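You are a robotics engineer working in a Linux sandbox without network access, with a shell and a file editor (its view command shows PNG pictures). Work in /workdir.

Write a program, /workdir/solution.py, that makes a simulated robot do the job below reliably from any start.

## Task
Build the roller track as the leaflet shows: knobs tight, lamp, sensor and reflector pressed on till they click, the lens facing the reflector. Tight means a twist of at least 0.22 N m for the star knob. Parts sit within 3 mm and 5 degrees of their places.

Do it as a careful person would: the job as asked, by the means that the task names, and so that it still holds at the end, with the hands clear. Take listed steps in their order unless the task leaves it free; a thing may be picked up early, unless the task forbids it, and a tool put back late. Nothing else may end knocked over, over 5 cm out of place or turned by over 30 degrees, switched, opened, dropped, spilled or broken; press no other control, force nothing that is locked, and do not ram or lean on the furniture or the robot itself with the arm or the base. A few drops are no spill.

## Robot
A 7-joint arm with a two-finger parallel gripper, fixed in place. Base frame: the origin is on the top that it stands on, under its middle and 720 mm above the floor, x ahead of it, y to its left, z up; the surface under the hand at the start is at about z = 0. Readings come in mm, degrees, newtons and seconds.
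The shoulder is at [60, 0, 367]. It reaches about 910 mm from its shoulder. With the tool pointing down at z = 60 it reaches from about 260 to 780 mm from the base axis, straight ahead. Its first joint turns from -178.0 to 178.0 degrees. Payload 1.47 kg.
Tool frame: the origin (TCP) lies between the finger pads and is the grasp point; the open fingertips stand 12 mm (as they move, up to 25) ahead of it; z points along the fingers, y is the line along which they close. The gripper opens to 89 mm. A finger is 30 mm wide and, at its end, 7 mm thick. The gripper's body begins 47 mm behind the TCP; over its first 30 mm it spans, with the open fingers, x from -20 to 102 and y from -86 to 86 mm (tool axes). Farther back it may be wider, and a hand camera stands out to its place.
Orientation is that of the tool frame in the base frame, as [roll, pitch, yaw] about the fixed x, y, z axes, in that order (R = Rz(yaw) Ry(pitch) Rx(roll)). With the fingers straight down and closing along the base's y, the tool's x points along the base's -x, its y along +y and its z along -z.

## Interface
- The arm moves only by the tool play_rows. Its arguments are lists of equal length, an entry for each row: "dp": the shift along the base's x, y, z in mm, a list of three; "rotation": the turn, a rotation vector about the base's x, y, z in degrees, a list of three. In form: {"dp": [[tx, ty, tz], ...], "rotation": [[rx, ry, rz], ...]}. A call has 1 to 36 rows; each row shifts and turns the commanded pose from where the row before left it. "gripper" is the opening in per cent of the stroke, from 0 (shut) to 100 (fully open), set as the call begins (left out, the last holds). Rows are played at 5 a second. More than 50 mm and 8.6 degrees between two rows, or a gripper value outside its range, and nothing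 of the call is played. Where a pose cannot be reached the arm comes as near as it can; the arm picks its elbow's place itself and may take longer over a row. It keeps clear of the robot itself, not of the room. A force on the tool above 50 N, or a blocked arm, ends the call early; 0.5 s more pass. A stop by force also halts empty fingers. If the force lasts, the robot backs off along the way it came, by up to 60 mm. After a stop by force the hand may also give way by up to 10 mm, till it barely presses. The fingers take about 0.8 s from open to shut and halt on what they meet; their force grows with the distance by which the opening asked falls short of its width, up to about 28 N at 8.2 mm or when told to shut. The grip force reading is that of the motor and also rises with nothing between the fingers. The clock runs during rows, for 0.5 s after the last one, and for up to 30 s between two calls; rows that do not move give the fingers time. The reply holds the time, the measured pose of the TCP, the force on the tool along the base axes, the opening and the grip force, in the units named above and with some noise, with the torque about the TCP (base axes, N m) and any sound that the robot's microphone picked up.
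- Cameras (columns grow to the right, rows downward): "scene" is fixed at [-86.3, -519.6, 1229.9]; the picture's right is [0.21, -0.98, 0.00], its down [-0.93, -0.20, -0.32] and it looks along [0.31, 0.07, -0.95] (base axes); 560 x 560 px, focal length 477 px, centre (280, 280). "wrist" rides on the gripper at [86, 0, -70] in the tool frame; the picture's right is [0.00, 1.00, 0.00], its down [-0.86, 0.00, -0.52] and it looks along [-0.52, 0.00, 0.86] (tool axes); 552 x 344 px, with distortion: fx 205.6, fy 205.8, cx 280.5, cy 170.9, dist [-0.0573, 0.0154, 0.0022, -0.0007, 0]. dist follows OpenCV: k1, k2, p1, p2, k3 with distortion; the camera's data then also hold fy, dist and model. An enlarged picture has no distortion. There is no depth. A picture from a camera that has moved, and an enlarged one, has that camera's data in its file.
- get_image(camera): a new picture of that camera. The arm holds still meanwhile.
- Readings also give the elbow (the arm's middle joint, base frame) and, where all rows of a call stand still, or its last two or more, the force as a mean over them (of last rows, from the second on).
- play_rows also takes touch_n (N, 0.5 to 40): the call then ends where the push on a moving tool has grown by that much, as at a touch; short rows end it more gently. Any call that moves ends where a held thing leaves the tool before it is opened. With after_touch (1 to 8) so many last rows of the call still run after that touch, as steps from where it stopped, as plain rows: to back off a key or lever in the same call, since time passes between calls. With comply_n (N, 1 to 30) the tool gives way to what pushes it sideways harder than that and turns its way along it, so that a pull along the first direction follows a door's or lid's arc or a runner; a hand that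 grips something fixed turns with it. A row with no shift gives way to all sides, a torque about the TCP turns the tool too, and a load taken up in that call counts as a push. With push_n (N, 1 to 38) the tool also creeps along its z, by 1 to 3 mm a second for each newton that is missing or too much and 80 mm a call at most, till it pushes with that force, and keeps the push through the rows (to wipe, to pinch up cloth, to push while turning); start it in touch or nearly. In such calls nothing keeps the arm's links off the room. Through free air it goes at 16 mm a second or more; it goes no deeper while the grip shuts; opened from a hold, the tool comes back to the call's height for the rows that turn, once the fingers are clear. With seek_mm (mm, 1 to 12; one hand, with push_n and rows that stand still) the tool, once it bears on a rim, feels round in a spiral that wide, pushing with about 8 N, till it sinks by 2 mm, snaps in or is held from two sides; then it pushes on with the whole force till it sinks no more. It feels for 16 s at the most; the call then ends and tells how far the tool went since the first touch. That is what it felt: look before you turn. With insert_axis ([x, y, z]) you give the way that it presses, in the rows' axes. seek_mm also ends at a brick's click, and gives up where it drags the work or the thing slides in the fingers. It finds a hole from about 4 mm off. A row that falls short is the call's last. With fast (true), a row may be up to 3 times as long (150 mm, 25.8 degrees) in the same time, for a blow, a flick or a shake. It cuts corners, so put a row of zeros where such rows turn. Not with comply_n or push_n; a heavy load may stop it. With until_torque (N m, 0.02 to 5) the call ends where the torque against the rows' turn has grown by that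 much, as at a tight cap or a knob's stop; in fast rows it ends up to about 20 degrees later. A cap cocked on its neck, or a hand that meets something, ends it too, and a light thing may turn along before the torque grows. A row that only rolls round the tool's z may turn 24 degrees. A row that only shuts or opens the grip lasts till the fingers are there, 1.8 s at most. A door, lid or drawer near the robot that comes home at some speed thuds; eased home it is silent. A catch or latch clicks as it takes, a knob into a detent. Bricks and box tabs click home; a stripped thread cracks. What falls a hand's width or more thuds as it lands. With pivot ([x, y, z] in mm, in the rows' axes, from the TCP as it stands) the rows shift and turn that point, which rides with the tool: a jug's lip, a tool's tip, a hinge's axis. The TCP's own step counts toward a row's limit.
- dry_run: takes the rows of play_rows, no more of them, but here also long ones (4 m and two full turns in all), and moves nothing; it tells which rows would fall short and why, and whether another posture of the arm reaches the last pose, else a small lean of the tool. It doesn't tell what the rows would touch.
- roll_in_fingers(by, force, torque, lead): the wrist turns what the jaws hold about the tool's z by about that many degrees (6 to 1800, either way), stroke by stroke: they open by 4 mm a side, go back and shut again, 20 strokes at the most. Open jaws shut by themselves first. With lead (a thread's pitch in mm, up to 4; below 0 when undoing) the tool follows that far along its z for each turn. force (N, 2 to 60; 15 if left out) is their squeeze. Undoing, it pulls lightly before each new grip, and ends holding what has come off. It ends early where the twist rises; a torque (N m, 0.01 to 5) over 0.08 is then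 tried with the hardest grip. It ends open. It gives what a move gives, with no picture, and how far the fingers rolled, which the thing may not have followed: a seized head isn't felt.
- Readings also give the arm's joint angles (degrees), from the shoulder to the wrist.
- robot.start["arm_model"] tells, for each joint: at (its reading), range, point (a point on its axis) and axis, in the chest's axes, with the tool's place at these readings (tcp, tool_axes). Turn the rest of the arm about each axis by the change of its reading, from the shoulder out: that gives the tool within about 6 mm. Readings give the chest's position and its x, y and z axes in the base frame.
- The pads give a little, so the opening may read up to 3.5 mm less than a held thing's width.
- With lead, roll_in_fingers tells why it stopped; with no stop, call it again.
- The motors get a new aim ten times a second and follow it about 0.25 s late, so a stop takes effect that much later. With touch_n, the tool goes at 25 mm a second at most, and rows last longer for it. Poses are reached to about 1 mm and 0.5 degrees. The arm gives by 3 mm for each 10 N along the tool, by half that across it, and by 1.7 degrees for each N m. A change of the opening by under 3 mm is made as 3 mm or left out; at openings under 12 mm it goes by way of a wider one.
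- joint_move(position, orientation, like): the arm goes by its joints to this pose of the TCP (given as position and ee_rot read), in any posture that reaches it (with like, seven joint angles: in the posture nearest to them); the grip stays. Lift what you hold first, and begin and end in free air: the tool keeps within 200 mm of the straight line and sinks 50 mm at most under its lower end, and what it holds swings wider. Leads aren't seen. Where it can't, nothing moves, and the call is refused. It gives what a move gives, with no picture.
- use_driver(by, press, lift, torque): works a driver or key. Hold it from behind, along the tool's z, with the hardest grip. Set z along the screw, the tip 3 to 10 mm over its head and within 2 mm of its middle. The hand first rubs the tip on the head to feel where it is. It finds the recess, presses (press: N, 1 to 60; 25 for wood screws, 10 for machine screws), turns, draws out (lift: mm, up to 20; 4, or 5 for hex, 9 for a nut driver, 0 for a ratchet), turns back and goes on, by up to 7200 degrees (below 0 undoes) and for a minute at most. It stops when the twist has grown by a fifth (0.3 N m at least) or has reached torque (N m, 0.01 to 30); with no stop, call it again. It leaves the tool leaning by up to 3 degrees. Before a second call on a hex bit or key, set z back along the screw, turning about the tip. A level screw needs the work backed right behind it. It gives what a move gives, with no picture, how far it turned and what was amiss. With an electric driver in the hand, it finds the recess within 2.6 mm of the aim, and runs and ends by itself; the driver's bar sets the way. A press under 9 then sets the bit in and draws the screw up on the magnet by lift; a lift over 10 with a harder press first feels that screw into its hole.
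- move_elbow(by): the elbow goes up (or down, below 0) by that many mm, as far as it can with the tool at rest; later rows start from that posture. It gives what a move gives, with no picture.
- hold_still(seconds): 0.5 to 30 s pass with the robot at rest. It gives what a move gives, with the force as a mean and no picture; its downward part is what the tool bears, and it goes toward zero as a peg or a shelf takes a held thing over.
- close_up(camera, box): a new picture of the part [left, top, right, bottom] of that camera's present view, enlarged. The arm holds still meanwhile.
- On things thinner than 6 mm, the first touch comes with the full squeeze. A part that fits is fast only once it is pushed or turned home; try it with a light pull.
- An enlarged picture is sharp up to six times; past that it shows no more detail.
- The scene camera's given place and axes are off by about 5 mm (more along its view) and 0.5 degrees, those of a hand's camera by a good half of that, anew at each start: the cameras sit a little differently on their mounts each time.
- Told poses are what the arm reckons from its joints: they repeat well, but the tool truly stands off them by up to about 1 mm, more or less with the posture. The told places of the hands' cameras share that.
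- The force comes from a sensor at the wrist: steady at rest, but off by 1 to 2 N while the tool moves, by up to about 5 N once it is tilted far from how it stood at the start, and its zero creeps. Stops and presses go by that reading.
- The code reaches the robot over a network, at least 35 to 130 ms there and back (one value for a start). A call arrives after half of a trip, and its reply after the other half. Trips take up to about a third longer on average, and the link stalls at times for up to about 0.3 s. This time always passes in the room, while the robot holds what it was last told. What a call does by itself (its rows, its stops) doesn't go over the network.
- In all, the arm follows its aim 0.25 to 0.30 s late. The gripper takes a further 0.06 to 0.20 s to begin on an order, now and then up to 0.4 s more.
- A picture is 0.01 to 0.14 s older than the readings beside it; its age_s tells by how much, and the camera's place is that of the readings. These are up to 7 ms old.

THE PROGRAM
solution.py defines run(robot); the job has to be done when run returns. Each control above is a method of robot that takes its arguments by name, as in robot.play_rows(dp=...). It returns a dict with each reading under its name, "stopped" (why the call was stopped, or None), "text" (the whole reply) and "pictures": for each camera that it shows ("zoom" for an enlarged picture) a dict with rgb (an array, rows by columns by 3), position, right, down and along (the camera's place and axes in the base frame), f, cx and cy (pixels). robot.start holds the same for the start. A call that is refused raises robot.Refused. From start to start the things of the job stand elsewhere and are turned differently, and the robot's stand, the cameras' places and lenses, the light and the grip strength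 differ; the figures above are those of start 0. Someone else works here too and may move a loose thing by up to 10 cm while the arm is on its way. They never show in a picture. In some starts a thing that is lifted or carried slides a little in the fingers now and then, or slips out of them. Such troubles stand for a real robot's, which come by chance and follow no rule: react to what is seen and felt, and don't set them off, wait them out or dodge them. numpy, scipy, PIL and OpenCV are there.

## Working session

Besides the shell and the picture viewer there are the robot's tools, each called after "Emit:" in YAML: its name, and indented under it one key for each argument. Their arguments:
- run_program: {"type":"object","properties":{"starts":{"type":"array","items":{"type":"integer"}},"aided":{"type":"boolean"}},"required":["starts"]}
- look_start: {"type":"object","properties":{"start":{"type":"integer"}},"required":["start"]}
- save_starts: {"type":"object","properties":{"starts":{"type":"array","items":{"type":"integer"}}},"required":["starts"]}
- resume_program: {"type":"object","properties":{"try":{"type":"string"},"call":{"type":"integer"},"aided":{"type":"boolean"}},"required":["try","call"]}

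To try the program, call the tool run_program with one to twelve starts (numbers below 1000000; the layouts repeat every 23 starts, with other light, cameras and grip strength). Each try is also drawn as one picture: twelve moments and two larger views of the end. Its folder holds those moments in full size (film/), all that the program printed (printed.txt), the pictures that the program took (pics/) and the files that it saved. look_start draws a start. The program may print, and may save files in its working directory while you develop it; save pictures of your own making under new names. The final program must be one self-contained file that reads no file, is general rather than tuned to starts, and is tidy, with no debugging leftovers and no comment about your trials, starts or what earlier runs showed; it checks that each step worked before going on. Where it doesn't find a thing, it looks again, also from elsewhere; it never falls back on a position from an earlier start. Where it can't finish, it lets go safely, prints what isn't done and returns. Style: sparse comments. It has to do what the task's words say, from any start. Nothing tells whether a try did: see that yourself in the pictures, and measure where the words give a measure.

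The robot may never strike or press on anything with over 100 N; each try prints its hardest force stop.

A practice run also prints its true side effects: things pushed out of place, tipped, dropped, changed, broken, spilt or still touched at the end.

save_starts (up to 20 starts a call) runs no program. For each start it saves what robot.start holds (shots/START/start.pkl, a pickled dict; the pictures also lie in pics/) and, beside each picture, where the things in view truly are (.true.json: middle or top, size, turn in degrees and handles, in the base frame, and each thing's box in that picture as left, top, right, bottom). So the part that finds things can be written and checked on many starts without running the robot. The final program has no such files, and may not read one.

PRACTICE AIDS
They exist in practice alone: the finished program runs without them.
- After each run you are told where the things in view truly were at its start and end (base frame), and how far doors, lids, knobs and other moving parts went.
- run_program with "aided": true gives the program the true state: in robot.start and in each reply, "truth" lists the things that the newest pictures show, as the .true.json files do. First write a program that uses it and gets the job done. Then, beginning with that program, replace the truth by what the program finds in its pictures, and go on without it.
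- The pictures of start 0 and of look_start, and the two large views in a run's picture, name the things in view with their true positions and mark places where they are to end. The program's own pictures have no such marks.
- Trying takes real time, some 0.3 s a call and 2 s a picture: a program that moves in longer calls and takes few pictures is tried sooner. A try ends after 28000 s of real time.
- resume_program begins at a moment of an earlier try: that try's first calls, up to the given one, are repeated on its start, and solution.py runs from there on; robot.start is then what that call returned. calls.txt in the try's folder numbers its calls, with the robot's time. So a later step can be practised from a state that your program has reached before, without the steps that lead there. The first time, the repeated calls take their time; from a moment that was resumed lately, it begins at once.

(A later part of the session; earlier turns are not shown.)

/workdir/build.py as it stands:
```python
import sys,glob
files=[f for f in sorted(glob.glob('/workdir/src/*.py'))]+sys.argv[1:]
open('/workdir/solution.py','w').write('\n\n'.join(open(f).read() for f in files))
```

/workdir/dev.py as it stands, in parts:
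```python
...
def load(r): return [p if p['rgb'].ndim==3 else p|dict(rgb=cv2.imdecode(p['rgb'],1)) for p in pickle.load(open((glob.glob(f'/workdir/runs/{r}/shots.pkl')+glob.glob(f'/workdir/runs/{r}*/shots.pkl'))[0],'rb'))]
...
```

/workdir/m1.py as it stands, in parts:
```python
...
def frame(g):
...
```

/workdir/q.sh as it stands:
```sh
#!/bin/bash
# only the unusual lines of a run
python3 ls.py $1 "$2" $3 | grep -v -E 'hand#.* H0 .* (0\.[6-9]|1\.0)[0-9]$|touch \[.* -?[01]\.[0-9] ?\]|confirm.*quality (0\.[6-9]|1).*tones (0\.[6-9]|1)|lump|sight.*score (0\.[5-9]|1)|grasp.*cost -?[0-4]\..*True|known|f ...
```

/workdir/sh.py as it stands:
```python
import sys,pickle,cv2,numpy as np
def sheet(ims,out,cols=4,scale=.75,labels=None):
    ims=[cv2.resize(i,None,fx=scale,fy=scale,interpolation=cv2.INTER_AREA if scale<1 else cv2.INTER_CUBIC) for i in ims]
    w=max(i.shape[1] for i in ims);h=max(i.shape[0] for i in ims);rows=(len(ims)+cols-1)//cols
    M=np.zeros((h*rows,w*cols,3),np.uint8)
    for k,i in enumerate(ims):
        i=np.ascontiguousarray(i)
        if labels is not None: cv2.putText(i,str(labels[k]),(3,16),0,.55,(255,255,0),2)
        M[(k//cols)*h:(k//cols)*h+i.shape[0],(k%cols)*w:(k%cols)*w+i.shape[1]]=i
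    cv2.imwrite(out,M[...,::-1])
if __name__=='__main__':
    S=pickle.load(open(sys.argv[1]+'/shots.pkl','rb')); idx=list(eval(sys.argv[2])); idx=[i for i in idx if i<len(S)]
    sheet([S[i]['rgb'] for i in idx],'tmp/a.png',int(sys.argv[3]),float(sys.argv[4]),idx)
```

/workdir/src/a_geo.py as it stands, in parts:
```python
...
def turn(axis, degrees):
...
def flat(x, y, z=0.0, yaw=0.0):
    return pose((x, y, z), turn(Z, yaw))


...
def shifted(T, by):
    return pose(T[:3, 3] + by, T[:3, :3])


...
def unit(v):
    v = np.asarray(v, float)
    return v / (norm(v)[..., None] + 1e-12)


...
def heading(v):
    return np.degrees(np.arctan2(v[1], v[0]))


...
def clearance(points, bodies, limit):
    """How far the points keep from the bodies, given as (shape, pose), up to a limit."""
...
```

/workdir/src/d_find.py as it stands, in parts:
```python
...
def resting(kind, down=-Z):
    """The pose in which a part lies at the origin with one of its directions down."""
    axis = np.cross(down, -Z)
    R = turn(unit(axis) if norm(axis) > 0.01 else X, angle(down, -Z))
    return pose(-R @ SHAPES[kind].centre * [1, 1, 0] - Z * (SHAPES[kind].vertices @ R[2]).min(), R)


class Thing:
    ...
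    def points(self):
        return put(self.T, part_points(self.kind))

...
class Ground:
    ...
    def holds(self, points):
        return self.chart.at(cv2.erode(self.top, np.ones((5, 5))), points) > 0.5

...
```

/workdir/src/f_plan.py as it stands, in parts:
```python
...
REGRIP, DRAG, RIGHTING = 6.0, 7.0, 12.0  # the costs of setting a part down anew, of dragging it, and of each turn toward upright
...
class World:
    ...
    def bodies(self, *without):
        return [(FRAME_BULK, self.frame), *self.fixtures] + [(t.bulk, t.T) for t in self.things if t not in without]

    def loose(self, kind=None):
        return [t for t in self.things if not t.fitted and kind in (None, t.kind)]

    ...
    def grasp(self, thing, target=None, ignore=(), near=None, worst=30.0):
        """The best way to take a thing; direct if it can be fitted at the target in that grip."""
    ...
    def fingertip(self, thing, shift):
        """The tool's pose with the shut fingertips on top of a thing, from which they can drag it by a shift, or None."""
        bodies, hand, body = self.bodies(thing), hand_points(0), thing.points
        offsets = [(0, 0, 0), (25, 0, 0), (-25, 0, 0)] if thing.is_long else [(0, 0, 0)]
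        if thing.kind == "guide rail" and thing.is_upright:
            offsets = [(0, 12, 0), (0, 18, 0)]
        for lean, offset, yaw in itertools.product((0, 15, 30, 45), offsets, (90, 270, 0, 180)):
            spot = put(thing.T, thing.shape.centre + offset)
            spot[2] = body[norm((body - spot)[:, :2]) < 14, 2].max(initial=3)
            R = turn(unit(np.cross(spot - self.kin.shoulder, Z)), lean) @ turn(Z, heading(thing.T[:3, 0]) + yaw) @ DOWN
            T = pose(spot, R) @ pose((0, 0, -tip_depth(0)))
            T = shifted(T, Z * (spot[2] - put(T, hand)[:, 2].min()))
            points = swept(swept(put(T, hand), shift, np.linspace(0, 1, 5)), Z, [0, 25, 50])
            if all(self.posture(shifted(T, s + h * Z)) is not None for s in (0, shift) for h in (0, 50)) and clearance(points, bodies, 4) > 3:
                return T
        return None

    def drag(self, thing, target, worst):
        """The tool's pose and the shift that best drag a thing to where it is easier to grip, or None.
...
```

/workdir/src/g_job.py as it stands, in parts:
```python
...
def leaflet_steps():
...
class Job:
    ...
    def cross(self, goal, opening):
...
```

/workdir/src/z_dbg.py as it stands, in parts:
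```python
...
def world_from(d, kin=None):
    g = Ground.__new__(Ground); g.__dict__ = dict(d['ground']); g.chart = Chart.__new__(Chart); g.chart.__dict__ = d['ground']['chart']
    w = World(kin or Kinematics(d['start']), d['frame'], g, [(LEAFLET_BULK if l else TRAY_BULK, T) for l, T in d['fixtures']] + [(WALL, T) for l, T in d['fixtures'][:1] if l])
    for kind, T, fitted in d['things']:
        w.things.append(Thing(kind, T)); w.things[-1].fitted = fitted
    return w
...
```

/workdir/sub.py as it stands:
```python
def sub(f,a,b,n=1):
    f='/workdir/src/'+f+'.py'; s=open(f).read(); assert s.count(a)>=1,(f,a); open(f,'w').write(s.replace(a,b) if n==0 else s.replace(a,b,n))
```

```bash
cd /workdir && cat > t28.py <<'E'
from dev import *
import time
w=world_from(pickle.load(open('runs/018_start0/state13.pkl','rb')))
th=w.loose('reflector')[0]; target=w.frame@leaflet_steps()[13].place
print([(T[:2,3].round(),heading(T[:3,0])) for b,T in w.fixtures])
th.T=flat(617,-523,0,0)@resting('reflector',Y)
print(th.points[:,2].min(), clearance(th.points,w.bodies(th),30), th.rest)
for sh in ([-45,0,0],[-100,0,0],[-70,-40,0]):
    sh=np.array(sh,float); m=Thing(th.kind,shifted(th.T,sh)); g=w.grasp(m,target,[th])
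    T=w.fingertip(th,sh)
    print(sh,w.ground.holds(m.points).all(),g and g.cost,T is not None and T[:3,2:].T.round(2))
E
OMP_NUM_THREADS=1 python3 t28.py
```

```text
[(array([0., 0.]), np.float64(0.0)), (array([ 451., -225.]), np.float64(-89.39760847823686)), (array([273., -17.]), np.float64(-0.08624967478266772)), (array([ 451., -225.]), np.float64(-89.39760847823686))]
0.0 17.235265024490474 (array([0., 1., 0.]), 1)
[-45.   0.   0.] True 21.644455903791652 False
[-100.    0.    0.] True 20.19445590379165 False
[-70. -40.   0.] True 20.794444444554667 False
```

```bash
cd /workdir && python3 - <<'E'
from sub import sub
sub('f_plan','''        for lean, offset, yaw in itertools.product((0, 15, 30, 45), offsets, (90, 270, 0, 180)):
''','''        for swing, lean, offset, yaw in itertools.product((0, 35, -35), (0, 15, 30), offsets, (90, 270, 0, 180)):
''')
sub('f_plan','''R = turn(unit(np.cross(spot - self.kin.shoulder, Z)), lean) @''','''R = turn(turn(Z, swing) @ unit(np.cross(spot - self.kin.shoulder, Z)), lean) @''')
E
cat >> t28.py <<'E'
for yaw in (0,60,120,180,240,300):
    th.T=flat(617,-523,0,yaw)@resting('reflector',Y); t=time.time()
    g=w.grasp(th,target); c=g.cost-RIGHTING if g else 40; d=w.drag(th,target,c)
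    print(yaw,round(c,1),d and (d[0][:3,2:].T.round(1),d[1].round()),round(time.time()-t,1))
E
OMP_NUM_THREADS=1 python3 t28.py; python3 build.py
```

```text
[(array([0., 0.]), np.float64(0.0)), (array([ 451., -225.]), np.float64(-89.39760847823686)), (array([273., -17.]), np.float64(-0.08624967478266772)), (array([ 451., -225.]), np.float64(-89.39760847823686))]
0.0 17.235265024490474 (array([0., 1., 0.]), 1)
[-45.   0.   0.] True 21.644455903791652 [[   0.49   -0.07   -0.87]
 [ 605.   -521.27   50.54]]
[-100.    0.    0.] True 20.19445590379165 [[   0.49   -0.07   -0.87]
 [ 605.   -521.27   50.54]]
[-70. -40.   0.] True 20.794444444554667 [[   0.49   -0.07   -0.87]
 [ 605.   -521.27   50.54]]
0 40 (array([[   0.5,   -0.1,   -0.9],
       [ 605. , -521.3,   50.5]]), array([-70.,   0.,   0.])) 6.2
60 15.0 (array([[   0.5,   -0.1,   -0.9],
       [ 605. , -521.3,   54.3]]), array([-23., -39.,   0.])) 3.7
120 9.5 None 2.5
180 40 (array([[   0.5,   -0.1,   -0.9],
       [ 605. , -521.3,   50.5]]), array([-70.,   0.,   0.])) 5.6
240 40 (array([[   0.5,   -0.1,   -0.9],
       [ 605. , -521.3,   54.3]]), array([-100.,   -0.,    0.])) 5.1
300 40 (array([[   0.5,   -0.1,   -0.9],
       [ 605. , -521.3,   54.1]]), array([-70.,  -0.,   0.])) 7.0
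```

```bash
cd /workdir && tail -3 runs/018_start0/calls.txt | cut -c1-150; echo "RESUME='/workdir/runs/018_start0/state13.pkl'" > tmp/x.py; python3 build.py tmp/x.py; tail -2 solution.py
```

```text
756 1470.8 s hold_still
757 1470.9 s close_up
758 1475.6 s play_rows

RESUME='/workdir/runs/018_start0/state13.pkl'
```

Emit:
resume_program:
  try: "018_start0"
  call: 757
  aided: true

```text
start 0: the program ran to its end; ended at 3104 s after 828 calls; force stops 0; side effects: none; picture: runs/019_start0/film.png
truly, at the start (base frame, mm): steel roller middle [63.0, -297.0, 15.0], turned 29.0 degrees; steel roller middle [195.0, -17.0, 21.0], turned -90.0 degrees; steel roller middle [195.0, -79.0, 21.0], turned -90.0 degrees; steel roller middle [428.0, 110.0, 15.0], turned 74.0 degrees; steel roller middle [351.0, -17.0, 21.0], turned -90.0 degrees; brake roller middle [351.0, -79.0, 21.0], turned -90.0 degrees; guide rail middle [356.0, -370.0, 11.0], turned -90.0 degrees; guide rail middle [422.0, -752.0, 11.0], turned -142.0 degrees; end stop middle [171.0, -669.0, 23.0], turned -72.0 degrees; star knob middle [233.0, -309.0, 18.0], turned -79.0 degrees; star knob middle [-42.0, -552.0, 18.0], turned 148.0 degrees; star knob middle [66.0, -405.0, 18.0], turned -145.0 degrees; star knob middle [76.0, -483.0, 18.0], turned 144.0 degrees; light sensor middle [232.0, -375.0, 25.0], turned -17.0 degrees; reflector middle [579.0, -490.0, 27.0], turned 94.0 degrees; signal lamp middle [244.0, -781.0, 26.0], turned -93.0 degrees
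truly, at the end (base frame, mm): steel roller middle [234.0, -211.0, 44.0], turned 90.0 degrees; steel roller middle [233.0, -419.0, 44.0], turned -90.0 degrees; steel roller middle [233.0, -367.0, 44.0], turned -90.0 degrees; steel roller middle [234.0, -314.0, 44.0], turned 90.0 degrees; steel roller middle [233.0, -263.0, 44.0], turned -90.0 degrees; brake roller middle [232.0, -471.0, 44.0], turned -90.0 degrees; guide rail middle [313.0, -341.0, 63.0], turned -90.0 degrees; guide rail middle [154.0, -341.0, 63.0], turned 90.0 degrees; end stop middle [233.0, -541.0, 75.0], turned -90.0 degrees; star knob middle [147.0, -250.0, 73.0], turned -99.0 degrees; star knob middle [147.0, -430.0, 73.0], turned 123.0 degrees; star knob middle [319.0, -250.0, 73.0], turned -19.0 degrees; star knob middle [319.0, -430.0, 73.0], turned 145.0 degrees; light sensor middle [148.0, -508.0, 77.0], turned -90.0 degrees; reflector middle [319.0, -508.0, 79.0], turned -90.0 degrees; signal lamp middle [319.0, -170.0, 78.0], turned -48.0 degrees
```

```bash
cd /workdir && ./q.sh 019_start0; python3 build.py
```

```text
[13 reflector calls]
 grasp reflector cost 10.1 hold [0. 0.1 41. ] open 41 direct False z [0.1 0.11 -0.99] rest 0
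 sight#0 reflector [579.7 -490.9 27. ] moved [-0.4 -1. 0. 0. 0. 7. ] score 0.00
 examined reflector [617. -523.3 9. ] up [-0. -0.99 -0.15] yaw -131 [0.73, 0.18]
TROUBLE there is no way to grip the reflector
 examined reflector [617.4 -523.5 8.4] up [-0.01 -0.99 -0.15] yaw -131 [0.77, 0.13]
 drag reflector cost 40.0 by [-70. -0. 0.]
 examined reflector [536. -557.3 9.7] up [0.01 0.98 -0.19] yaw 41 [0.8, 0.8]
 grasp reflector cost 22.7 h[36.] open 52 direct False z [0.08 -0.09 -0.99] rest 1
  hand#16 H1 -3.3 -0.2 3.5 -2.6 0.84
 park reflector at [43. -423. 12.] up [0. 1. 0.] z [0. -0.35 -0.94]
 examined reflector [44.1 -455.3 9.4] up [0. 0.98 -0.19] yaw 0 [0.71, 0.16]
 grasp reflector cost 22.1 h[36.] open 52 direct False z [0. -0.02 -1. ] rest 1
  hand#22 H1 -3.5 -0.5 3.7 -2.7 0.83
 park reflector at [43. -423. 12.] up [0. 1. 0.] z [0. -0.25 -0.97]
 examined reflector [43.3 -455.8 9.2] up [0. 0.98 -0.19] yaw 0 [0.72, 0.18]
 grasp reflector cost 22.1 h[36.] open 52 direct False z [0. -0.02 -1. ] rest 1
  hand#28 H1 -4. -0.2 3.9 -3. 0.87
 park reflector at [43. -423. 12.] up [0. 1. 0.] z [-0. -0.26 -0.97]
 examined reflector [43.7 -456.3 9.1] up [0.01 0.98 -0.19] yaw 0 [0.65, 0.17]
 grasp reflector cost 22.1 h[36.] open 52 direct False z [0.01 -0.02 -1. ] rest 1
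  hand#34 H1 -2.4 -0.4 3. -2.1 0.88
 park reflector at [43. -423. 12.] up [0. 1. 0.] z [0. -0.24 -0.97]
 examined reflector [42.4 -455.3 9.3] up [0. 0.98 -0.19] yaw 0 [0.72, 0.18]
 grasp reflector cost 22.1 h[36.] open 52 direct False z [0. -0.02 -1. ] rest 1
  hand#40 H1 -2.9 -0.3 2.8 -2.7 0.86
 park reflector at [43. -423. 12.] up [0. 1. 0.] z [-0. -0.25 -0.97]
 examined reflector [43.3 -455.9 8.9] up [-0. 0.98 -0.19] yaw 0 [0.68, 0.19]
 grasp reflector cost 22.1 h[36.] open 52 direct False z [-0. -0.02 -1. ] rest 1
  hand#46 H1 -2.9 -0.4 2.2 -2. 0.87
 park reflector at [43. -423. 12.] up [0. 1. 0.] z [-0. -0.24 -0.97]
TROUBLE there is no grip for fitting the reflector
 examined reflector [43. -455.9 8.9] up [0. 0.98 -0.19] yaw 0 [0.69, 0.2]
 grasp reflector cost 22.1 h[36.] open 52 direct False z [0. -0.02 -1. ] rest 1
  hand#56 H1 -3.1 -0.7 3.4 -2.5 0.85
 park reflector at [43. -423. 12.] up [0. 1. 0.] z [-0. -0.25 -0.97]
 examined reflector [43.3 -456. 9.3] up [0.01 0.98 -0.19] yaw -0 [0.71, 0.16]
 grasp reflector cost 22.1 h[36.] open 52 direct False z [0.01 -0.02 -1. ] rest 1
  hand#62 H1 -2.8 -0.4 3.9 -2.8 0.87
 park reflector at [43. -423. 12.] up [0. 1. 0.] z [-0. -0.26 -0.97]
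 examined reflector [42.8 -455.3 9.2] up [0. 0.98 -0.19] yaw -0 [0.72, 0.1]
 grasp reflector cost 22.1 h[36.] open 52 direct False z [0. -0.02 -1. ] rest 1
  hand#68 H1 -4.1 -0.3 3.9 -2.6 0.88
 park reflector at [43. -423. 12.] up [0. 1. 0.] z [0. -0.25 -0.97]
 examined reflector [42.5 -454.9 9.1] up [0. 0.98 -0.19] yaw -0 [0.7, 0.18]
 grasp reflector cost 22.1 h[36.] open 52 direct False z [0. -0.02 -1. ] rest 1
  hand#74 H1 -3.7 -0.5 2.8 -2.4 0.86
 park reflector at [43. -423. 12.] up [0. 1. 0.] z [-0. -0.25 -0.97]
 examined reflector [43.3 -456.1 9.3] up [0. 0.98 -0.19] yaw -0 [0.71, 0.16]
 grasp reflector cost 22.1 h[36.] open 52 direct False z [0. -0.02 -1. ] rest 1
  hand#80 H1 -2.4 -0.6 3.7 -2.5 0.88
 park reflector at [43. -423. 12.] up [0. 1. 0.] z [0. -0.25 -0.97]
 examined reflector [43.1 -455.7 9.1] up [0. 0.98 -0.19] yaw 0 [0.7, 0.18]
 grasp reflector cost 22.1 h[36.] open 52 direct False z [0. -0.02 -1. ] rest 1
  hand#86 H1 -4.1 -0.2 3.3 -2.7 0.86
 park reflector at [43. -423. 12.] up [0. 1. 0.] z [0. -0.25 -0.97]
TROUBLE there is no grip for fitting the reflector
 examined reflector [43.7 -455.1 9.1] up [0.01 0.98 -0.19] yaw -1 [0.7, 0.18]
 grasp reflector cost 22.1 h[36.] open 52 direct False z [0.01 -0.02 -1. ] rest 1
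  hand#96 H1 -3.5 -0.5 3.3 -3.1 0.88
 park reflector at [43. -423. 12.] up [0. 1. 0.] z [0. -0.26 -0.97]
 examined reflector [43. -457.5 9.2] up [0. 0.98 -0.19] yaw -0 [0.72, 0.16]
 grasp reflector cost 22.1 h[36.] open 52 direct False z [0. -0.02 -1. ] rest 1
  hand#102 H1 -3.4 -0.6 3.4 -2.6 0.88
 park reflector at [43. -423. 12.] up [0. 1. 0.] z [-0. -0.25 -0.97]
 examined reflector [43.9 -456.2 9.1] up [0. 0.98 -0.19] yaw -0 [0.69, 0.17]
 grasp reflector cost 22.1 h[36.] open 52 direct False z [0. -0.02 -1. ] rest 1
  hand#108 H1 -3.2 -0.4 3.1 -2.4 0.85
 park reflector at [43. -423. 12.] up [0. 1. 0.] z [0. -0.25 -0.97]
 examined reflector [44. -455.9 9.3] up [-0. 0.98 -0.19] yaw -0 [0.7, 0.13]
 grasp reflector cost 22.1 h[36.] open 52 direct False z [-0. -0.02 -1. ] rest 1
  hand#114 H1 -4.1 -0.5 3.1 -2.5 0.86
 park reflector at [43. -423. 12.] up [0. 1. 0.] z [0. -0.25 -0.97]
 examined reflector [42.9 -456.6 8.9] up [-0. 0.98 -0.19] yaw -0 [0.71, 0.17]
 grasp reflector cost 22.1 h[36.] open 52 direct False z [-0. -0.02 -1. ] rest 1
  hand#120 H1 -4.3 -0.3 3.2 -2.4 0.82
 park reflector at [43. -423. 12.] up [0. 1. 0.] z [-0. -0.25 -0.97]
 examined reflector [43.4 -455.8 9.2] up [-0.01 0.98 -0.19] yaw 0 [0.69, 0.19]
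 grasp reflector cost 22.1 h[36.] open 52 direct False z [-0.01 -0.02 -1. ] rest 1
  hand#126 H1 -4.7 -0.1 3.7 -2.6 0.83
 park reflector at [43. -423. 12.] up [0. 1. 0.] z [0. -0.25 -0.97]
TROUBLE there is no grip for fitting the reflector
 examined reflector [42.4 -456. 9.5] up [0.01 0.98 -0.19] yaw -0 [0.72, 0.16]
 grasp reflector cost 22.1 h[36.] open 52 direct False z [0.01 -0.02 -1. ] rest 1
  hand#136 H1 -3.3 -0.7 3. -2.7 0.85
 park reflector at [43. -423. 12.] up [0. 1. 0.] z [-0. -0.25 -0.97]
 examined reflector [43.1 -455.3 9.1] up [0. 0.98 -0.19] yaw 0 [0.69, 0.08]
 grasp reflector cost 22.1 h[36.] open 52 direct False z [0. -0.02 -1. ] rest 1
  hand#142 H1 -2.7 -0.5 2. -2.2 0.84
 park reflector at [43. -423. 12.] up [0. 1. 0.] z [-0. -0.24 -0.97]
 examined reflector [43.3 -456.5 9.2] up [0. 0.98 -0.19] yaw 0 [0.69, 0.18]
 grasp reflector cost 22.1 h[36.] open 52 direct False z [0. -0.02 -1. ] rest 1
  hand#148 H1 -3.6 -0.6 3.8 -2.6 0.89
 park reflector at [43. -423. 12.] up [0. 1. 0.] z [-0. -0.25 -0.97]
 examined reflector [43.2 -455.5 9.5] up [0.01 0.98 -0.19] yaw 0 [0.66, 0.16]
 grasp reflector cost 22.1 h[36.] open 52 direct False z [0.01 -0.02 -1. ] rest 1
  hand#154 H1 -3.2 -0.8 4.5 -2.7 0.88
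 park reflector at [43. -423. 12.] up [0. 1. 0.] z [-0. -0.25 -0.97]
 examined reflector [43. -456.3 9.3] up [0.01 0.98 -0.19] yaw -0 [0.71, 0.18]
 grasp reflector cost 22.1 h[36.] open 52 direct False z [0.01 -0.02 -1. ] rest 1
  hand#160 H1 -3.1 -0.4 2.7 -3.1 0.86
 park reflector at [43. -423. 12.] up [0. 1. 0.] z [0. -0.26 -0.97]
TROUBLE the reflector slipped out
   ! 2826.0  1: the held thing left the tool
 examined reflector [61.1 -469.9 14.8] up [-1. 0. 0.] yaw -141 [0.64, 0.64]
 grasp reflector cost 13.7 hold [0. 0.1 41. ] open 41 direct False z [0.66 -0.06 -0.75] rest 0
TROUBLE the fingers missed the reflector
 examined reflector [60.6 -471.8 14.9] up [-1. 0. -0.] yaw -51 [0.66, 0.66]
 grasp reflector cost 14.0 hold [0. 0.1 41. ] open 31 direct False z [0.67 -0.07 -0.74] rest 0
  hand#177 H0 0. 0.3 0.4 0. 0.59
 park reflector at [43. -460. 0.] up [0. 0. 1.] z [0.74 0. -0.67]
  hand#178 H0 -0.9 -0.2 0.3 0. 0.56
   ! 2974.5 {'heard': 'snap'}
[14 light sensor]
   ! 3010.1 {'heard': 'snap'}
[15 signal lamp]
 grasp signal lamp cost 9.1 h[28.] open 52 direct False z [0.11 -0.39 -0.91] rest 0
  hand#188 H1 0.4 0.2 1.5 -10.7 0.79
 park signal lamp at [43. -530. 0.] up [0. 0. 1.] z [0. -0.57 -0.82]
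  hand#192 H0 0.9 -0.2 -0.8 -0. 0.47
   ! 3076.4 {'heard': 'snap'}
[16 end calls]
 confirm#197 star knob off [-0.1 0. 0. 0. 0. -4.5] quality 0.94 tones 0.43
 confirm#197 star knob off [0.2 -0.1 0. 0. 0. 50.5] quality 0.87 tones 0.51
 confirm#197 star knob off [-0.4 -0.3 0. 0. 0. 31.7] quality 0.77 tones 0.50
```

Emit:
run_program:
  starts: [1,2,3,4,9,10,11]
  aided: true

```text
start 1: the program ran to its end; ended at 1838 s after 920 calls; force stops 0; side effects: none; picture: runs/020_start1/film.png
truly, at the start (base frame, mm): steel roller middle [245.0, 95.0, 21.0], turned -90.0 degrees; steel roller middle [245.0, 33.0, 21.0], turned -90.0 degrees; steel roller middle [245.0, -29.0, 21.0], turned -90.0 degrees; steel roller middle [552.0, 85.0, 15.0], turned -59.0 degrees; steel roller middle [386.0, 31.0, 21.0], turned 171.0 degrees; brake roller middle [297.0, -320.0, 15.0], turned 15.0 degrees; guide rail middle [422.0, -253.0, 11.0], turned -94.0 degrees; guide rail middle [466.0, -578.0, 11.0], turned -18.0 degrees; end stop middle [398.0, -744.0, 23.0], turned 178.0 degrees; star knob middle [428.0, -454.0, 18.0], turned 48.0 degrees; star knob middle [260.0, -648.0, 18.0], turned -145.0 degrees; star knob middle [236.0, -717.0, 18.0], turned 39.0 degrees; star knob middle [81.0, -757.0, 18.0], turned -48.0 degrees; light sensor middle [160.0, -450.0, 25.0], turned -138.0 degrees; reflector middle [257.0, -446.0, 27.0], turned 55.0 degrees; signal lamp middle [151.0, -600.0, 26.0], turned 85.0 degrees
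truly, at the end (base frame, mm): steel roller middle [284.0, -161.0, 44.0], turned -90.0 degrees; steel roller middle [284.0, -317.0, 44.0], turned -90.0 degrees; steel roller middle [283.0, -265.0, 44.0], turned -90.0 degrees; steel roller middle [284.0, -212.0, 44.0], turned -90.0 degrees; steel roller middle [282.0, -368.0, 44.0], turned 90.0 degrees; brake roller middle [283.0, -421.0, 44.0], turned 90.0 degrees; guide rail middle [203.0, -290.0, 63.0], turned 90.0 degrees; guide rail middle [363.0, -290.0, 63.0], turned -90.0 degrees; end stop middle [284.0, -491.0, 75.0], turned 90.0 degrees; star knob middle [369.0, -200.0, 73.0], turned 116.0 degrees; star knob middle [369.0, -380.0, 73.0], turned -140.0 degrees; star knob middle [197.0, -380.0, 73.0], turned 83.0 degrees; star knob middle [197.0, -200.0, 73.0], turned 171.0 degrees; light sensor middle [198.0, -458.0, 77.0], turned -90.0 degrees; reflector middle [369.0, -458.0, 79.0], turned -90.0 degrees; signal lamp middle [369.0, -120.0, 78.0], turned 86.0 degrees

start 2: the program ran to its end; ended at 1013 s after 474 calls; force stops 0; side effects: none; picture: runs/020_start2/film.png
truly, at the start (base frame, mm): steel roller middle [272.0, -78.0, 15.0], turned -87.0 degrees; steel roller middle [245.0, 33.0, 21.0], turned -90.0 degrees; steel roller middle [102.0, -248.0, 15.0], turned 179.0 degrees; steel roller middle [472.0, 168.0, 15.0], turned 70.0 degrees; steel roller middle [401.0, 33.0, 21.0], turned -90.0 degrees; brake roller middle [401.0, -29.0, 21.0], turned -90.0 degrees; guide rail middle [429.0, -247.0, 11.0], turned -101.0 degrees; guide rail middle [430.0, -579.0, 11.0], turned 93.0 degrees; end stop middle [278.0, -276.0, 23.0], turned 174.0 degrees; star knob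 middle [267.0, -786.0, 18.0], turned -71.0 degrees; star knob middle [268.0, -391.0, 18.0], turned 137.0 degrees; star knob middle [320.0, -554.0, 18.0], turned -137.0 degrees; star knob middle [76.0, -571.0, 18.0], turned -134.0 degrees; light sensor middle [566.0, -528.0, 25.0], turned 0.0 degrees; reflector middle [163.0, -557.0, 27.0], turned 2.0 degrees; signal lamp middle [204.0, -640.0, 26.0], turned 17.0 degrees
truly, at the end (base frame, mm): steel roller middle [283.0, -369.0, 44.0], turned -90.0 degrees; steel roller middle [283.0, -265.0, 44.0], turned -90.0 degrees; steel roller middle [283.0, -161.0, 44.0], turned -90.0 degrees; steel roller middle [283.0, -211.0, 44.0], turned 90.0 degrees; steel roller middle [284.0, -316.0, 44.0], turned -90.0 degrees; brake roller middle [283.0, -421.0, 44.0], turned -90.0 degrees; guide rail middle [459.0, -238.0, 3.0], turned -90.0 degrees; guide rail middle [362.0, -291.0, 63.0], turned -90.0 degrees; end stop middle [84.0, -411.0, 23.0], turned -150.0 degrees; star knob middle [267.0, -786.0, 18.0], turned -71.0 degrees; star knob middle [13.0, -471.0, 18.0], turned 90.0 degrees; star knob middle [320.0, -554.0, 18.0], turned -137.0 degrees; star knob middle [76.0, -571.0, 18.0], turned -134.0 degrees; light sensor middle [566.0, -528.0, 25.0], turned 0.0 degrees; reflector middle [163.0, -557.0, 27.0], turned 2.0 degrees; signal lamp middle [204.0, -640.0, 26.0], turned 17.0 degrees
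FAILED Trouble('there is no way to grip the guide rail') 7

start 3: the program ran to its end; ended at 1616 s after 884 calls; force stops 0; side effects: none; picture: runs/020_start3/film.png
truly, at the start (base frame, mm): steel roller middle [245.0, 195.0, 21.0], turned -90.0 degrees; steel roller middle [245.0, 133.0, 21.0], turned -90.0 degrees; steel roller middle [245.0, 71.0, 21.0], turned -90.0 degrees; steel roller middle [562.0, 176.0, 15.0], turned 97.0 degrees; steel roller middle [401.0, 133.0, 21.0], turned -90.0 degrees; brake roller middle [401.0, 71.0, 21.0], turned -90.0 degrees; guide rail middle [434.0, -146.0, 11.0], turned 86.0 degrees; guide rail middle [452.0, -465.0, 11.0], turned -90.0 degrees; end stop middle [364.0, -418.0, 23.0], turned -91.0 degrees; star knob middle [360.0, -535.0, 18.0], turned 27.0 degrees; star knob middle [306.0, -330.0, 18.0], turned 165.0 degrees; star knob middle [98.0, -275.0, 18.0], turned -34.0 degrees; star knob middle [130.0, -444.0, 18.0], turned -159.0 degrees; light sensor middle [227.0, -522.0, 25.0], turned 68.0 degrees; reflector middle [134.0, -675.0, 27.0], turned -22.0 degrees; signal lamp middle [550.0, -613.0, 26.0], turned -151.0 degrees
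truly, at the end (base frame, mm): steel roller middle [283.0, -216.0, 44.0], turned -90.0 degrees; steel roller middle [283.0, -165.0, 44.0], turned 90.0 degrees; steel roller middle [284.0, -112.0, 44.0], turned -90.0 degrees; steel roller middle [283.0, -268.0, 44.0], turned 90.0 degrees; steel roller middle [284.0, -61.0, 44.0], turned -90.0 degrees; brake roller middle [284.0, -320.0, 44.0], turned -90.0 degrees; guide rail middle [203.0, -190.0, 63.0], turned 90.0 degrees; guide rail middle [364.0, -191.0, 63.0], turned -90.0 degrees; end stop middle [284.0, -391.0, 75.0], turned 90.0 degrees; star knob middle [197.0, -100.0, 73.0], turned -21.0 degrees; star knob middle [369.0, -280.0, 73.0], turned -61.0 degrees; star knob middle [369.0, -100.0, 73.0], turned 138.0 degrees; star knob middle [197.0, -280.0, 73.0], turned -93.0 degrees; light sensor middle [198.0, -358.0, 77.0], turned -90.0 degrees; reflector middle [369.0, -358.0, 79.0], turned -91.0 degrees; signal lamp middle [369.0, -20.0, 78.0], turned -108.0 degrees

start 4: the program ran to its end; ended at 1657 s after 805 calls; force stops 1, the hardest at 50 N; side effects: none; picture: runs/020_start4/film.png
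truly, at the start (base frame, mm): steel roller middle [245.0, 95.0, 21.0], turned -90.0 degrees; steel roller middle [58.0, -196.0, 15.0], turned -55.0 degrees; steel roller middle [324.0, -83.0, 15.0], turned 90.0 degrees; steel roller middle [420.0, 142.0, 20.0], turned 4.0 degrees; steel roller middle [401.0, 33.0, 21.0], turned -90.0 degrees; brake roller middle [287.0, -222.0, 15.0], turned -25.0 degrees; guide rail middle [428.0, -272.0, 11.0], turned -96.0 degrees; guide rail middle [431.0, -637.0, 11.0], turned -169.0 degrees; end stop middle [86.0, -664.0, 23.0], turned 82.0 degrees; star knob middle [106.0, -332.0, 18.0], turned 27.0 degrees; star knob middle [93.0, -475.0, 18.0], turned 107.0 degrees; star knob middle [312.0, -453.0, 18.0], turned -113.0 degrees; star knob middle [314.0, -354.0, 18.0], turned -129.0 degrees; light sensor middle [231.0, -725.0, 25.0], turned -108.0 degrees; reflector middle [232.0, -588.0, 27.0], turned -170.0 degrees; signal lamp middle [360.0, -766.0, 26.0], turned 22.0 degrees
truly, at the end (base frame, mm): steel roller middle [284.0, -265.0, 44.0], turned -90.0 degrees; steel roller middle [283.0, -159.0, 44.0], turned -90.0 degrees; steel roller middle [283.0, -368.0, 44.0], turned 90.0 degrees; steel roller middle [283.0, -316.0, 44.0], turned -90.0 degrees; steel roller middle [284.0, -211.0, 44.0], turned -90.0 degrees; brake roller middle [284.0, -420.0, 44.0], turned 90.0 degrees; guide rail middle [203.0, -291.0, 63.0], turned 90.0 degrees; guide rail middle [363.0, -290.0, 63.0], turned -90.0 degrees; end stop middle [282.0, -490.0, 75.0], turned 90.0 degrees; star knob middle [369.0, -200.0, 73.0], turned 176.0 degrees; star knob middle [369.0, -380.0, 73.0], turned 103.0 degrees; star knob middle [197.0,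 -380.0, 73.0], turned 22.0 degrees; star knob middle [197.0, -200.0, 73.0], turned 157.0 degrees; light sensor middle [198.0, -458.0, 77.0], turned -90.0 degrees; reflector middle [369.0, -458.0, 79.0], turned -90.0 degrees; signal lamp middle [369.0, -120.0, 78.0], turned 69.0 degrees

start 9: the program ran to its end; ended at 1495 s after 814 calls; force stops 0; side effects: none; picture: runs/020_start9/film.png
truly, at the start (base frame, mm): steel roller middle [245.0, 95.0, 21.0], turned -90.0 degrees; steel roller middle [133.0, -216.0, 15.0], turned 20.0 degrees; steel roller middle [230.0, -63.0, 21.0], turned -50.0 degrees; steel roller middle [431.0, 171.0, 15.0], turned 72.0 degrees; steel roller middle [401.0, 33.0, 21.0], turned -90.0 degrees; brake roller middle [418.0, -76.0, 15.0], turned -90.0 degrees; guide rail middle [447.0, -271.0, 11.0], turned -94.0 degrees; guide rail middle [534.0, -645.0, 11.0], turned 139.0 degrees; end stop middle [271.0, -656.0, 23.0], turned -155.0 degrees; star knob middle [294.0, -760.0, 18.0], turned 113.0 degrees; star knob middle [105.0, -452.0, 18.0], turned 145.0 degrees; star knob middle [274.0, -414.0, 18.0], turned -32.0 degrees; star knob middle [63.0, -697.0, 18.0], turned 129.0 degrees; light sensor middle [177.0, -610.0, 25.0], turned -29.0 degrees; reflector middle [164.0, -560.0, 27.0], turned 173.0 degrees; signal lamp middle [359.0, -749.0, 26.0], turned 132.0 degrees
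truly, at the end (base frame, mm): steel roller middle [283.0, -263.0, 44.0], turned -90.0 degrees; steel roller middle [284.0, -160.0, 44.0], turned 90.0 degrees; steel roller middle [283.0, -369.0, 44.0], turned -90.0 degrees; steel roller middle [284.0, -316.0, 44.0], turned 90.0 degrees; steel roller middle [284.0, -211.0, 44.0], turned -90.0 degrees; brake roller middle [284.0, -419.0, 44.0], turned -90.0 degrees; guide rail middle [363.0, -291.0, 63.0], turned -90.0 degrees; guide rail middle [204.0, -291.0, 63.0], turned 90.0 degrees; end stop middle [283.0, -490.0, 75.0], turned -90.0 degrees; star knob middle [197.0, -380.0, 73.0], turned -155.0 degrees; star knob middle [369.0, -380.0, 73.0], turned 161.0 degrees; star knob middle [369.0, -200.0, 73.0], turned -179.0 degrees; star knob middle [197.0, -200.0, 73.0], turned 161.0 degrees; light sensor middle [198.0, -458.0, 77.0], turned -90.0 degrees; reflector middle [369.0, -458.0, 79.0], turned -90.0 degrees; signal lamp middle [369.0, -120.0, 78.0], turned 151.0 degrees

start 10: the program ran to its end; ended at 1667 s after 937 calls; force stops 0; side effects: none; picture: runs/020_start10/film.png
truly, at the start (base frame, mm): steel roller middle [216.0, -188.0, 15.0], turned -147.0 degrees; steel roller middle [185.0, 91.0, 21.0], turned -45.0 degrees; steel roller middle [229.0, 47.0, 21.0], turned -45.0 degrees; steel roller middle [305.0, 358.0, 15.0], turned 72.0 degrees; steel roller middle [295.0, 201.0, 21.0], turned -45.0 degrees; brake roller middle [339.0, 157.0, 21.0], turned -45.0 degrees; guide rail middle [487.0, 49.0, 11.0], turned -51.0 degrees; guide rail middle [797.0, -197.0, 11.0], turned -40.0 degrees; end stop middle [552.0, -565.0, 23.0], turned 92.0 degrees; star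 knob middle [587.0, -489.0, 18.0], turned 146.0 degrees; star knob middle [336.0, -224.0, 18.0], turned -98.0 degrees; star knob middle [704.0, -497.0, 18.0], turned -113.0 degrees; star knob middle [707.0, -254.0, 18.0], turned 160.0 degrees; light sensor middle [707.0, -355.0, 25.0], turned 173.0 degrees; reflector middle [486.0, -356.0, 27.0], turned 178.0 degrees; signal lamp middle [449.0, -126.0, 26.0], turned 0.0 degrees
truly, at the end (base frame, mm): steel roller middle [349.0, -19.0, 44.0], turned -45.0 degrees; steel roller middle [497.0, -166.0, 44.0], turned -45.0 degrees; steel roller middle [422.0, -92.0, 44.0], turned -45.0 degrees; steel roller middle [384.0, -56.0, 44.0], turned -45.0 degrees; steel roller middle [459.0, -129.0, 44.0], turned -45.0 degrees; brake roller middle [532.0, -203.0, 44.0], turned -45.0 degrees; guide rail middle [498.0, -55.0, 63.0], turned -45.0 degrees; guide rail middle [384.0, -168.0, 63.0], turned 135.0 degrees; end stop middle [582.0, -252.0, 75.0], turned 135.0 degrees; star knob middle [565.0, -114.0, 73.0], turned 146.0 degrees; star knob middle [438.0, 14.0, 73.0], turned -79.0 degrees; star knob middle [316.0, -108.0, 73.0], turned -21.0 degrees; star knob middle [443.0, -235.0, 73.0], turned 56.0 degrees; light sensor middle [500.0, -290.0, 77.0], turned -45.0 degrees; reflector middle [620.0, -169.0, 79.0], turned -45.0 degrees; signal lamp middle [381.0, 70.0, 78.0], turned 150.0 degrees

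start 11: the program ran to its end; ended at 1413 s after 713 calls; force stops 3, the hardest at 50 N; side effects: none; picture: runs/020_start11/film.png
truly, at the start (base frame, mm): steel roller middle [245.0, 95.0, 21.0], turned -90.0 degrees; steel roller middle [245.0, 33.0, 21.0], turned -90.0 degrees; steel roller middle [278.0, -273.0, 15.0], turned -157.0 degrees; steel roller middle [401.0, 95.0, 21.0], turned -90.0 degrees; steel roller middle [401.0, 33.0, 21.0], turned -90.0 degrees; brake roller middle [343.0, -76.0, 18.0], turned 103.0 degrees; guide rail middle [427.0, -260.0, 11.0], turned -91.0 degrees; guide rail middle [451.0, -688.0, 11.0], turned 150.0 degrees; end stop middle [74.0, -348.0, 23.0], turned 165.0 degrees; star knob middle [151.0, -610.0, 18.0], turned 74.0 degrees; star knob middle [134.0, -520.0, 18.0], turned 164.0 degrees; star knob middle [268.0, -664.0, 18.0], turned -163.0 degrees; star knob middle [78.0, -474.0, 18.0], turned -179.0 degrees; light sensor middle [144.0, -357.0, 25.0], turned -179.0 degrees; reflector middle [97.0, -747.0, 27.0], turned -167.0 degrees; signal lamp middle [183.0, -721.0, 26.0], turned 125.0 degrees
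truly, at the end (base frame, mm): steel roller middle [284.0, -367.0, 44.0], turned -90.0 degrees; steel roller middle [284.0, -264.0, 44.0], turned -90.0 degrees; steel roller middle [283.0, -161.0, 44.0], turned -90.0 degrees; steel roller middle [284.0, -212.0, 44.0], turned -90.0 degrees; steel roller middle [283.0, -317.0, 44.0], turned -90.0 degrees; brake roller middle [283.0, -420.0, 44.0], turned 90.0 degrees; guide rail middle [364.0, -291.0, 63.0], turned -90.0 degrees; guide rail middle [203.0, -291.0, 63.0], turned 90.0 degrees; end stop middle [284.0, -490.0, 75.0], turned -90.0 degrees; star knob middle [197.0, -380.0, 73.0], turned 87.0 degrees; star knob middle [369.0, -380.0, 73.0], turned 163.0 degrees; star knob middle [197.0, -200.0, 73.0], turned -135.0 degrees; star knob middle [369.0, -200.0, 73.0], turned -3.0 degrees; light sensor middle [198.0, -458.0, 77.0], turned -90.0 degrees; reflector middle [369.0, -458.0, 79.0], turned -90.0 degrees; signal lamp middle [369.0, -120.0, 78.0], turned -176.0 degrees
```

```bash
cd /workdir && ls && wc -l src/*.py && cat q.sh && ls runs | tail -30
```

```text
base.py
build.py
dev.py
exp1.py
exp2.py
exp3.py
exp4.py
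exp5.py
exp6.py
fs.py
k.py
lg.py
ls.py
m1.py
m2.py
m3.py
mont.py
pics
q.sh
runs
sh.py
shots
solution.py
src
src_bak1
src_bak2
start0
sub.py
t1.py
t10.py
t11.py
t12.py
t13.py
t14.py
t15.py
t16.py
t17.py
t18.py
t19.py
t2.py
t20.py
t21.py
t22.py
t23.py
t24.py
t25.py
t26.py
t27.py
t28.py
t3.py
t4.py
t5.py
t6.py
t7.py
t8.py
t9.py
tmp
top.py
tri.py
truth.py
   220 src/a_geo.py
   146 src/b_shapes.py
   249 src/c_view.py
   316 src/d_find.py
   185 src/e_arm.py
   367 src/f_plan.py
   582 src/g_job.py
    84 src/z_dbg.py
  2149 total
#!/bin/bash
# only the unusual lines of a run
python3 ls.py $1 "$2" $3 | grep -v -E 'hand#.* H0 .* (0\.[6-9]|1\.0)[0-9]$|touch \[.* -?[01]\.[0-9] ?\]|confirm.*quality (0\.[6-9]|1).*tones (0\.[6-9]|1)|lump|sight.*score (0\.[5-9]|1)|grasp.*cost -?[0-4]\..*True|known|felt \[.* -?[06]\.[0-9] ?\]|^ frame|touch \[.* ([6-9]|1[0-2])\.[0-9] ?\]' | awk '/^STEP/{s=$2" "$3" "$4;next}{if(s){print "["s"]";s=""};print}' | sed -E 's/stopped in row//; s/; the commanded.*//; s/hold \[0\. 0\. /h[/' | cut -c1-130
010_start8
010_start9
011_start3
012_start7
013_start7
014_start7
015_start0
015_start1
015_start2
016_start0
016_start4
017_start0
017_start2
017_start3
017_start4
017_start5
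017_start6
018_start0
018_start5
018_start6
018_start7
018_start8
019_start0
020_start1
020_start10
020_start11
020_start2
020_start3
020_start4
020_start9
```

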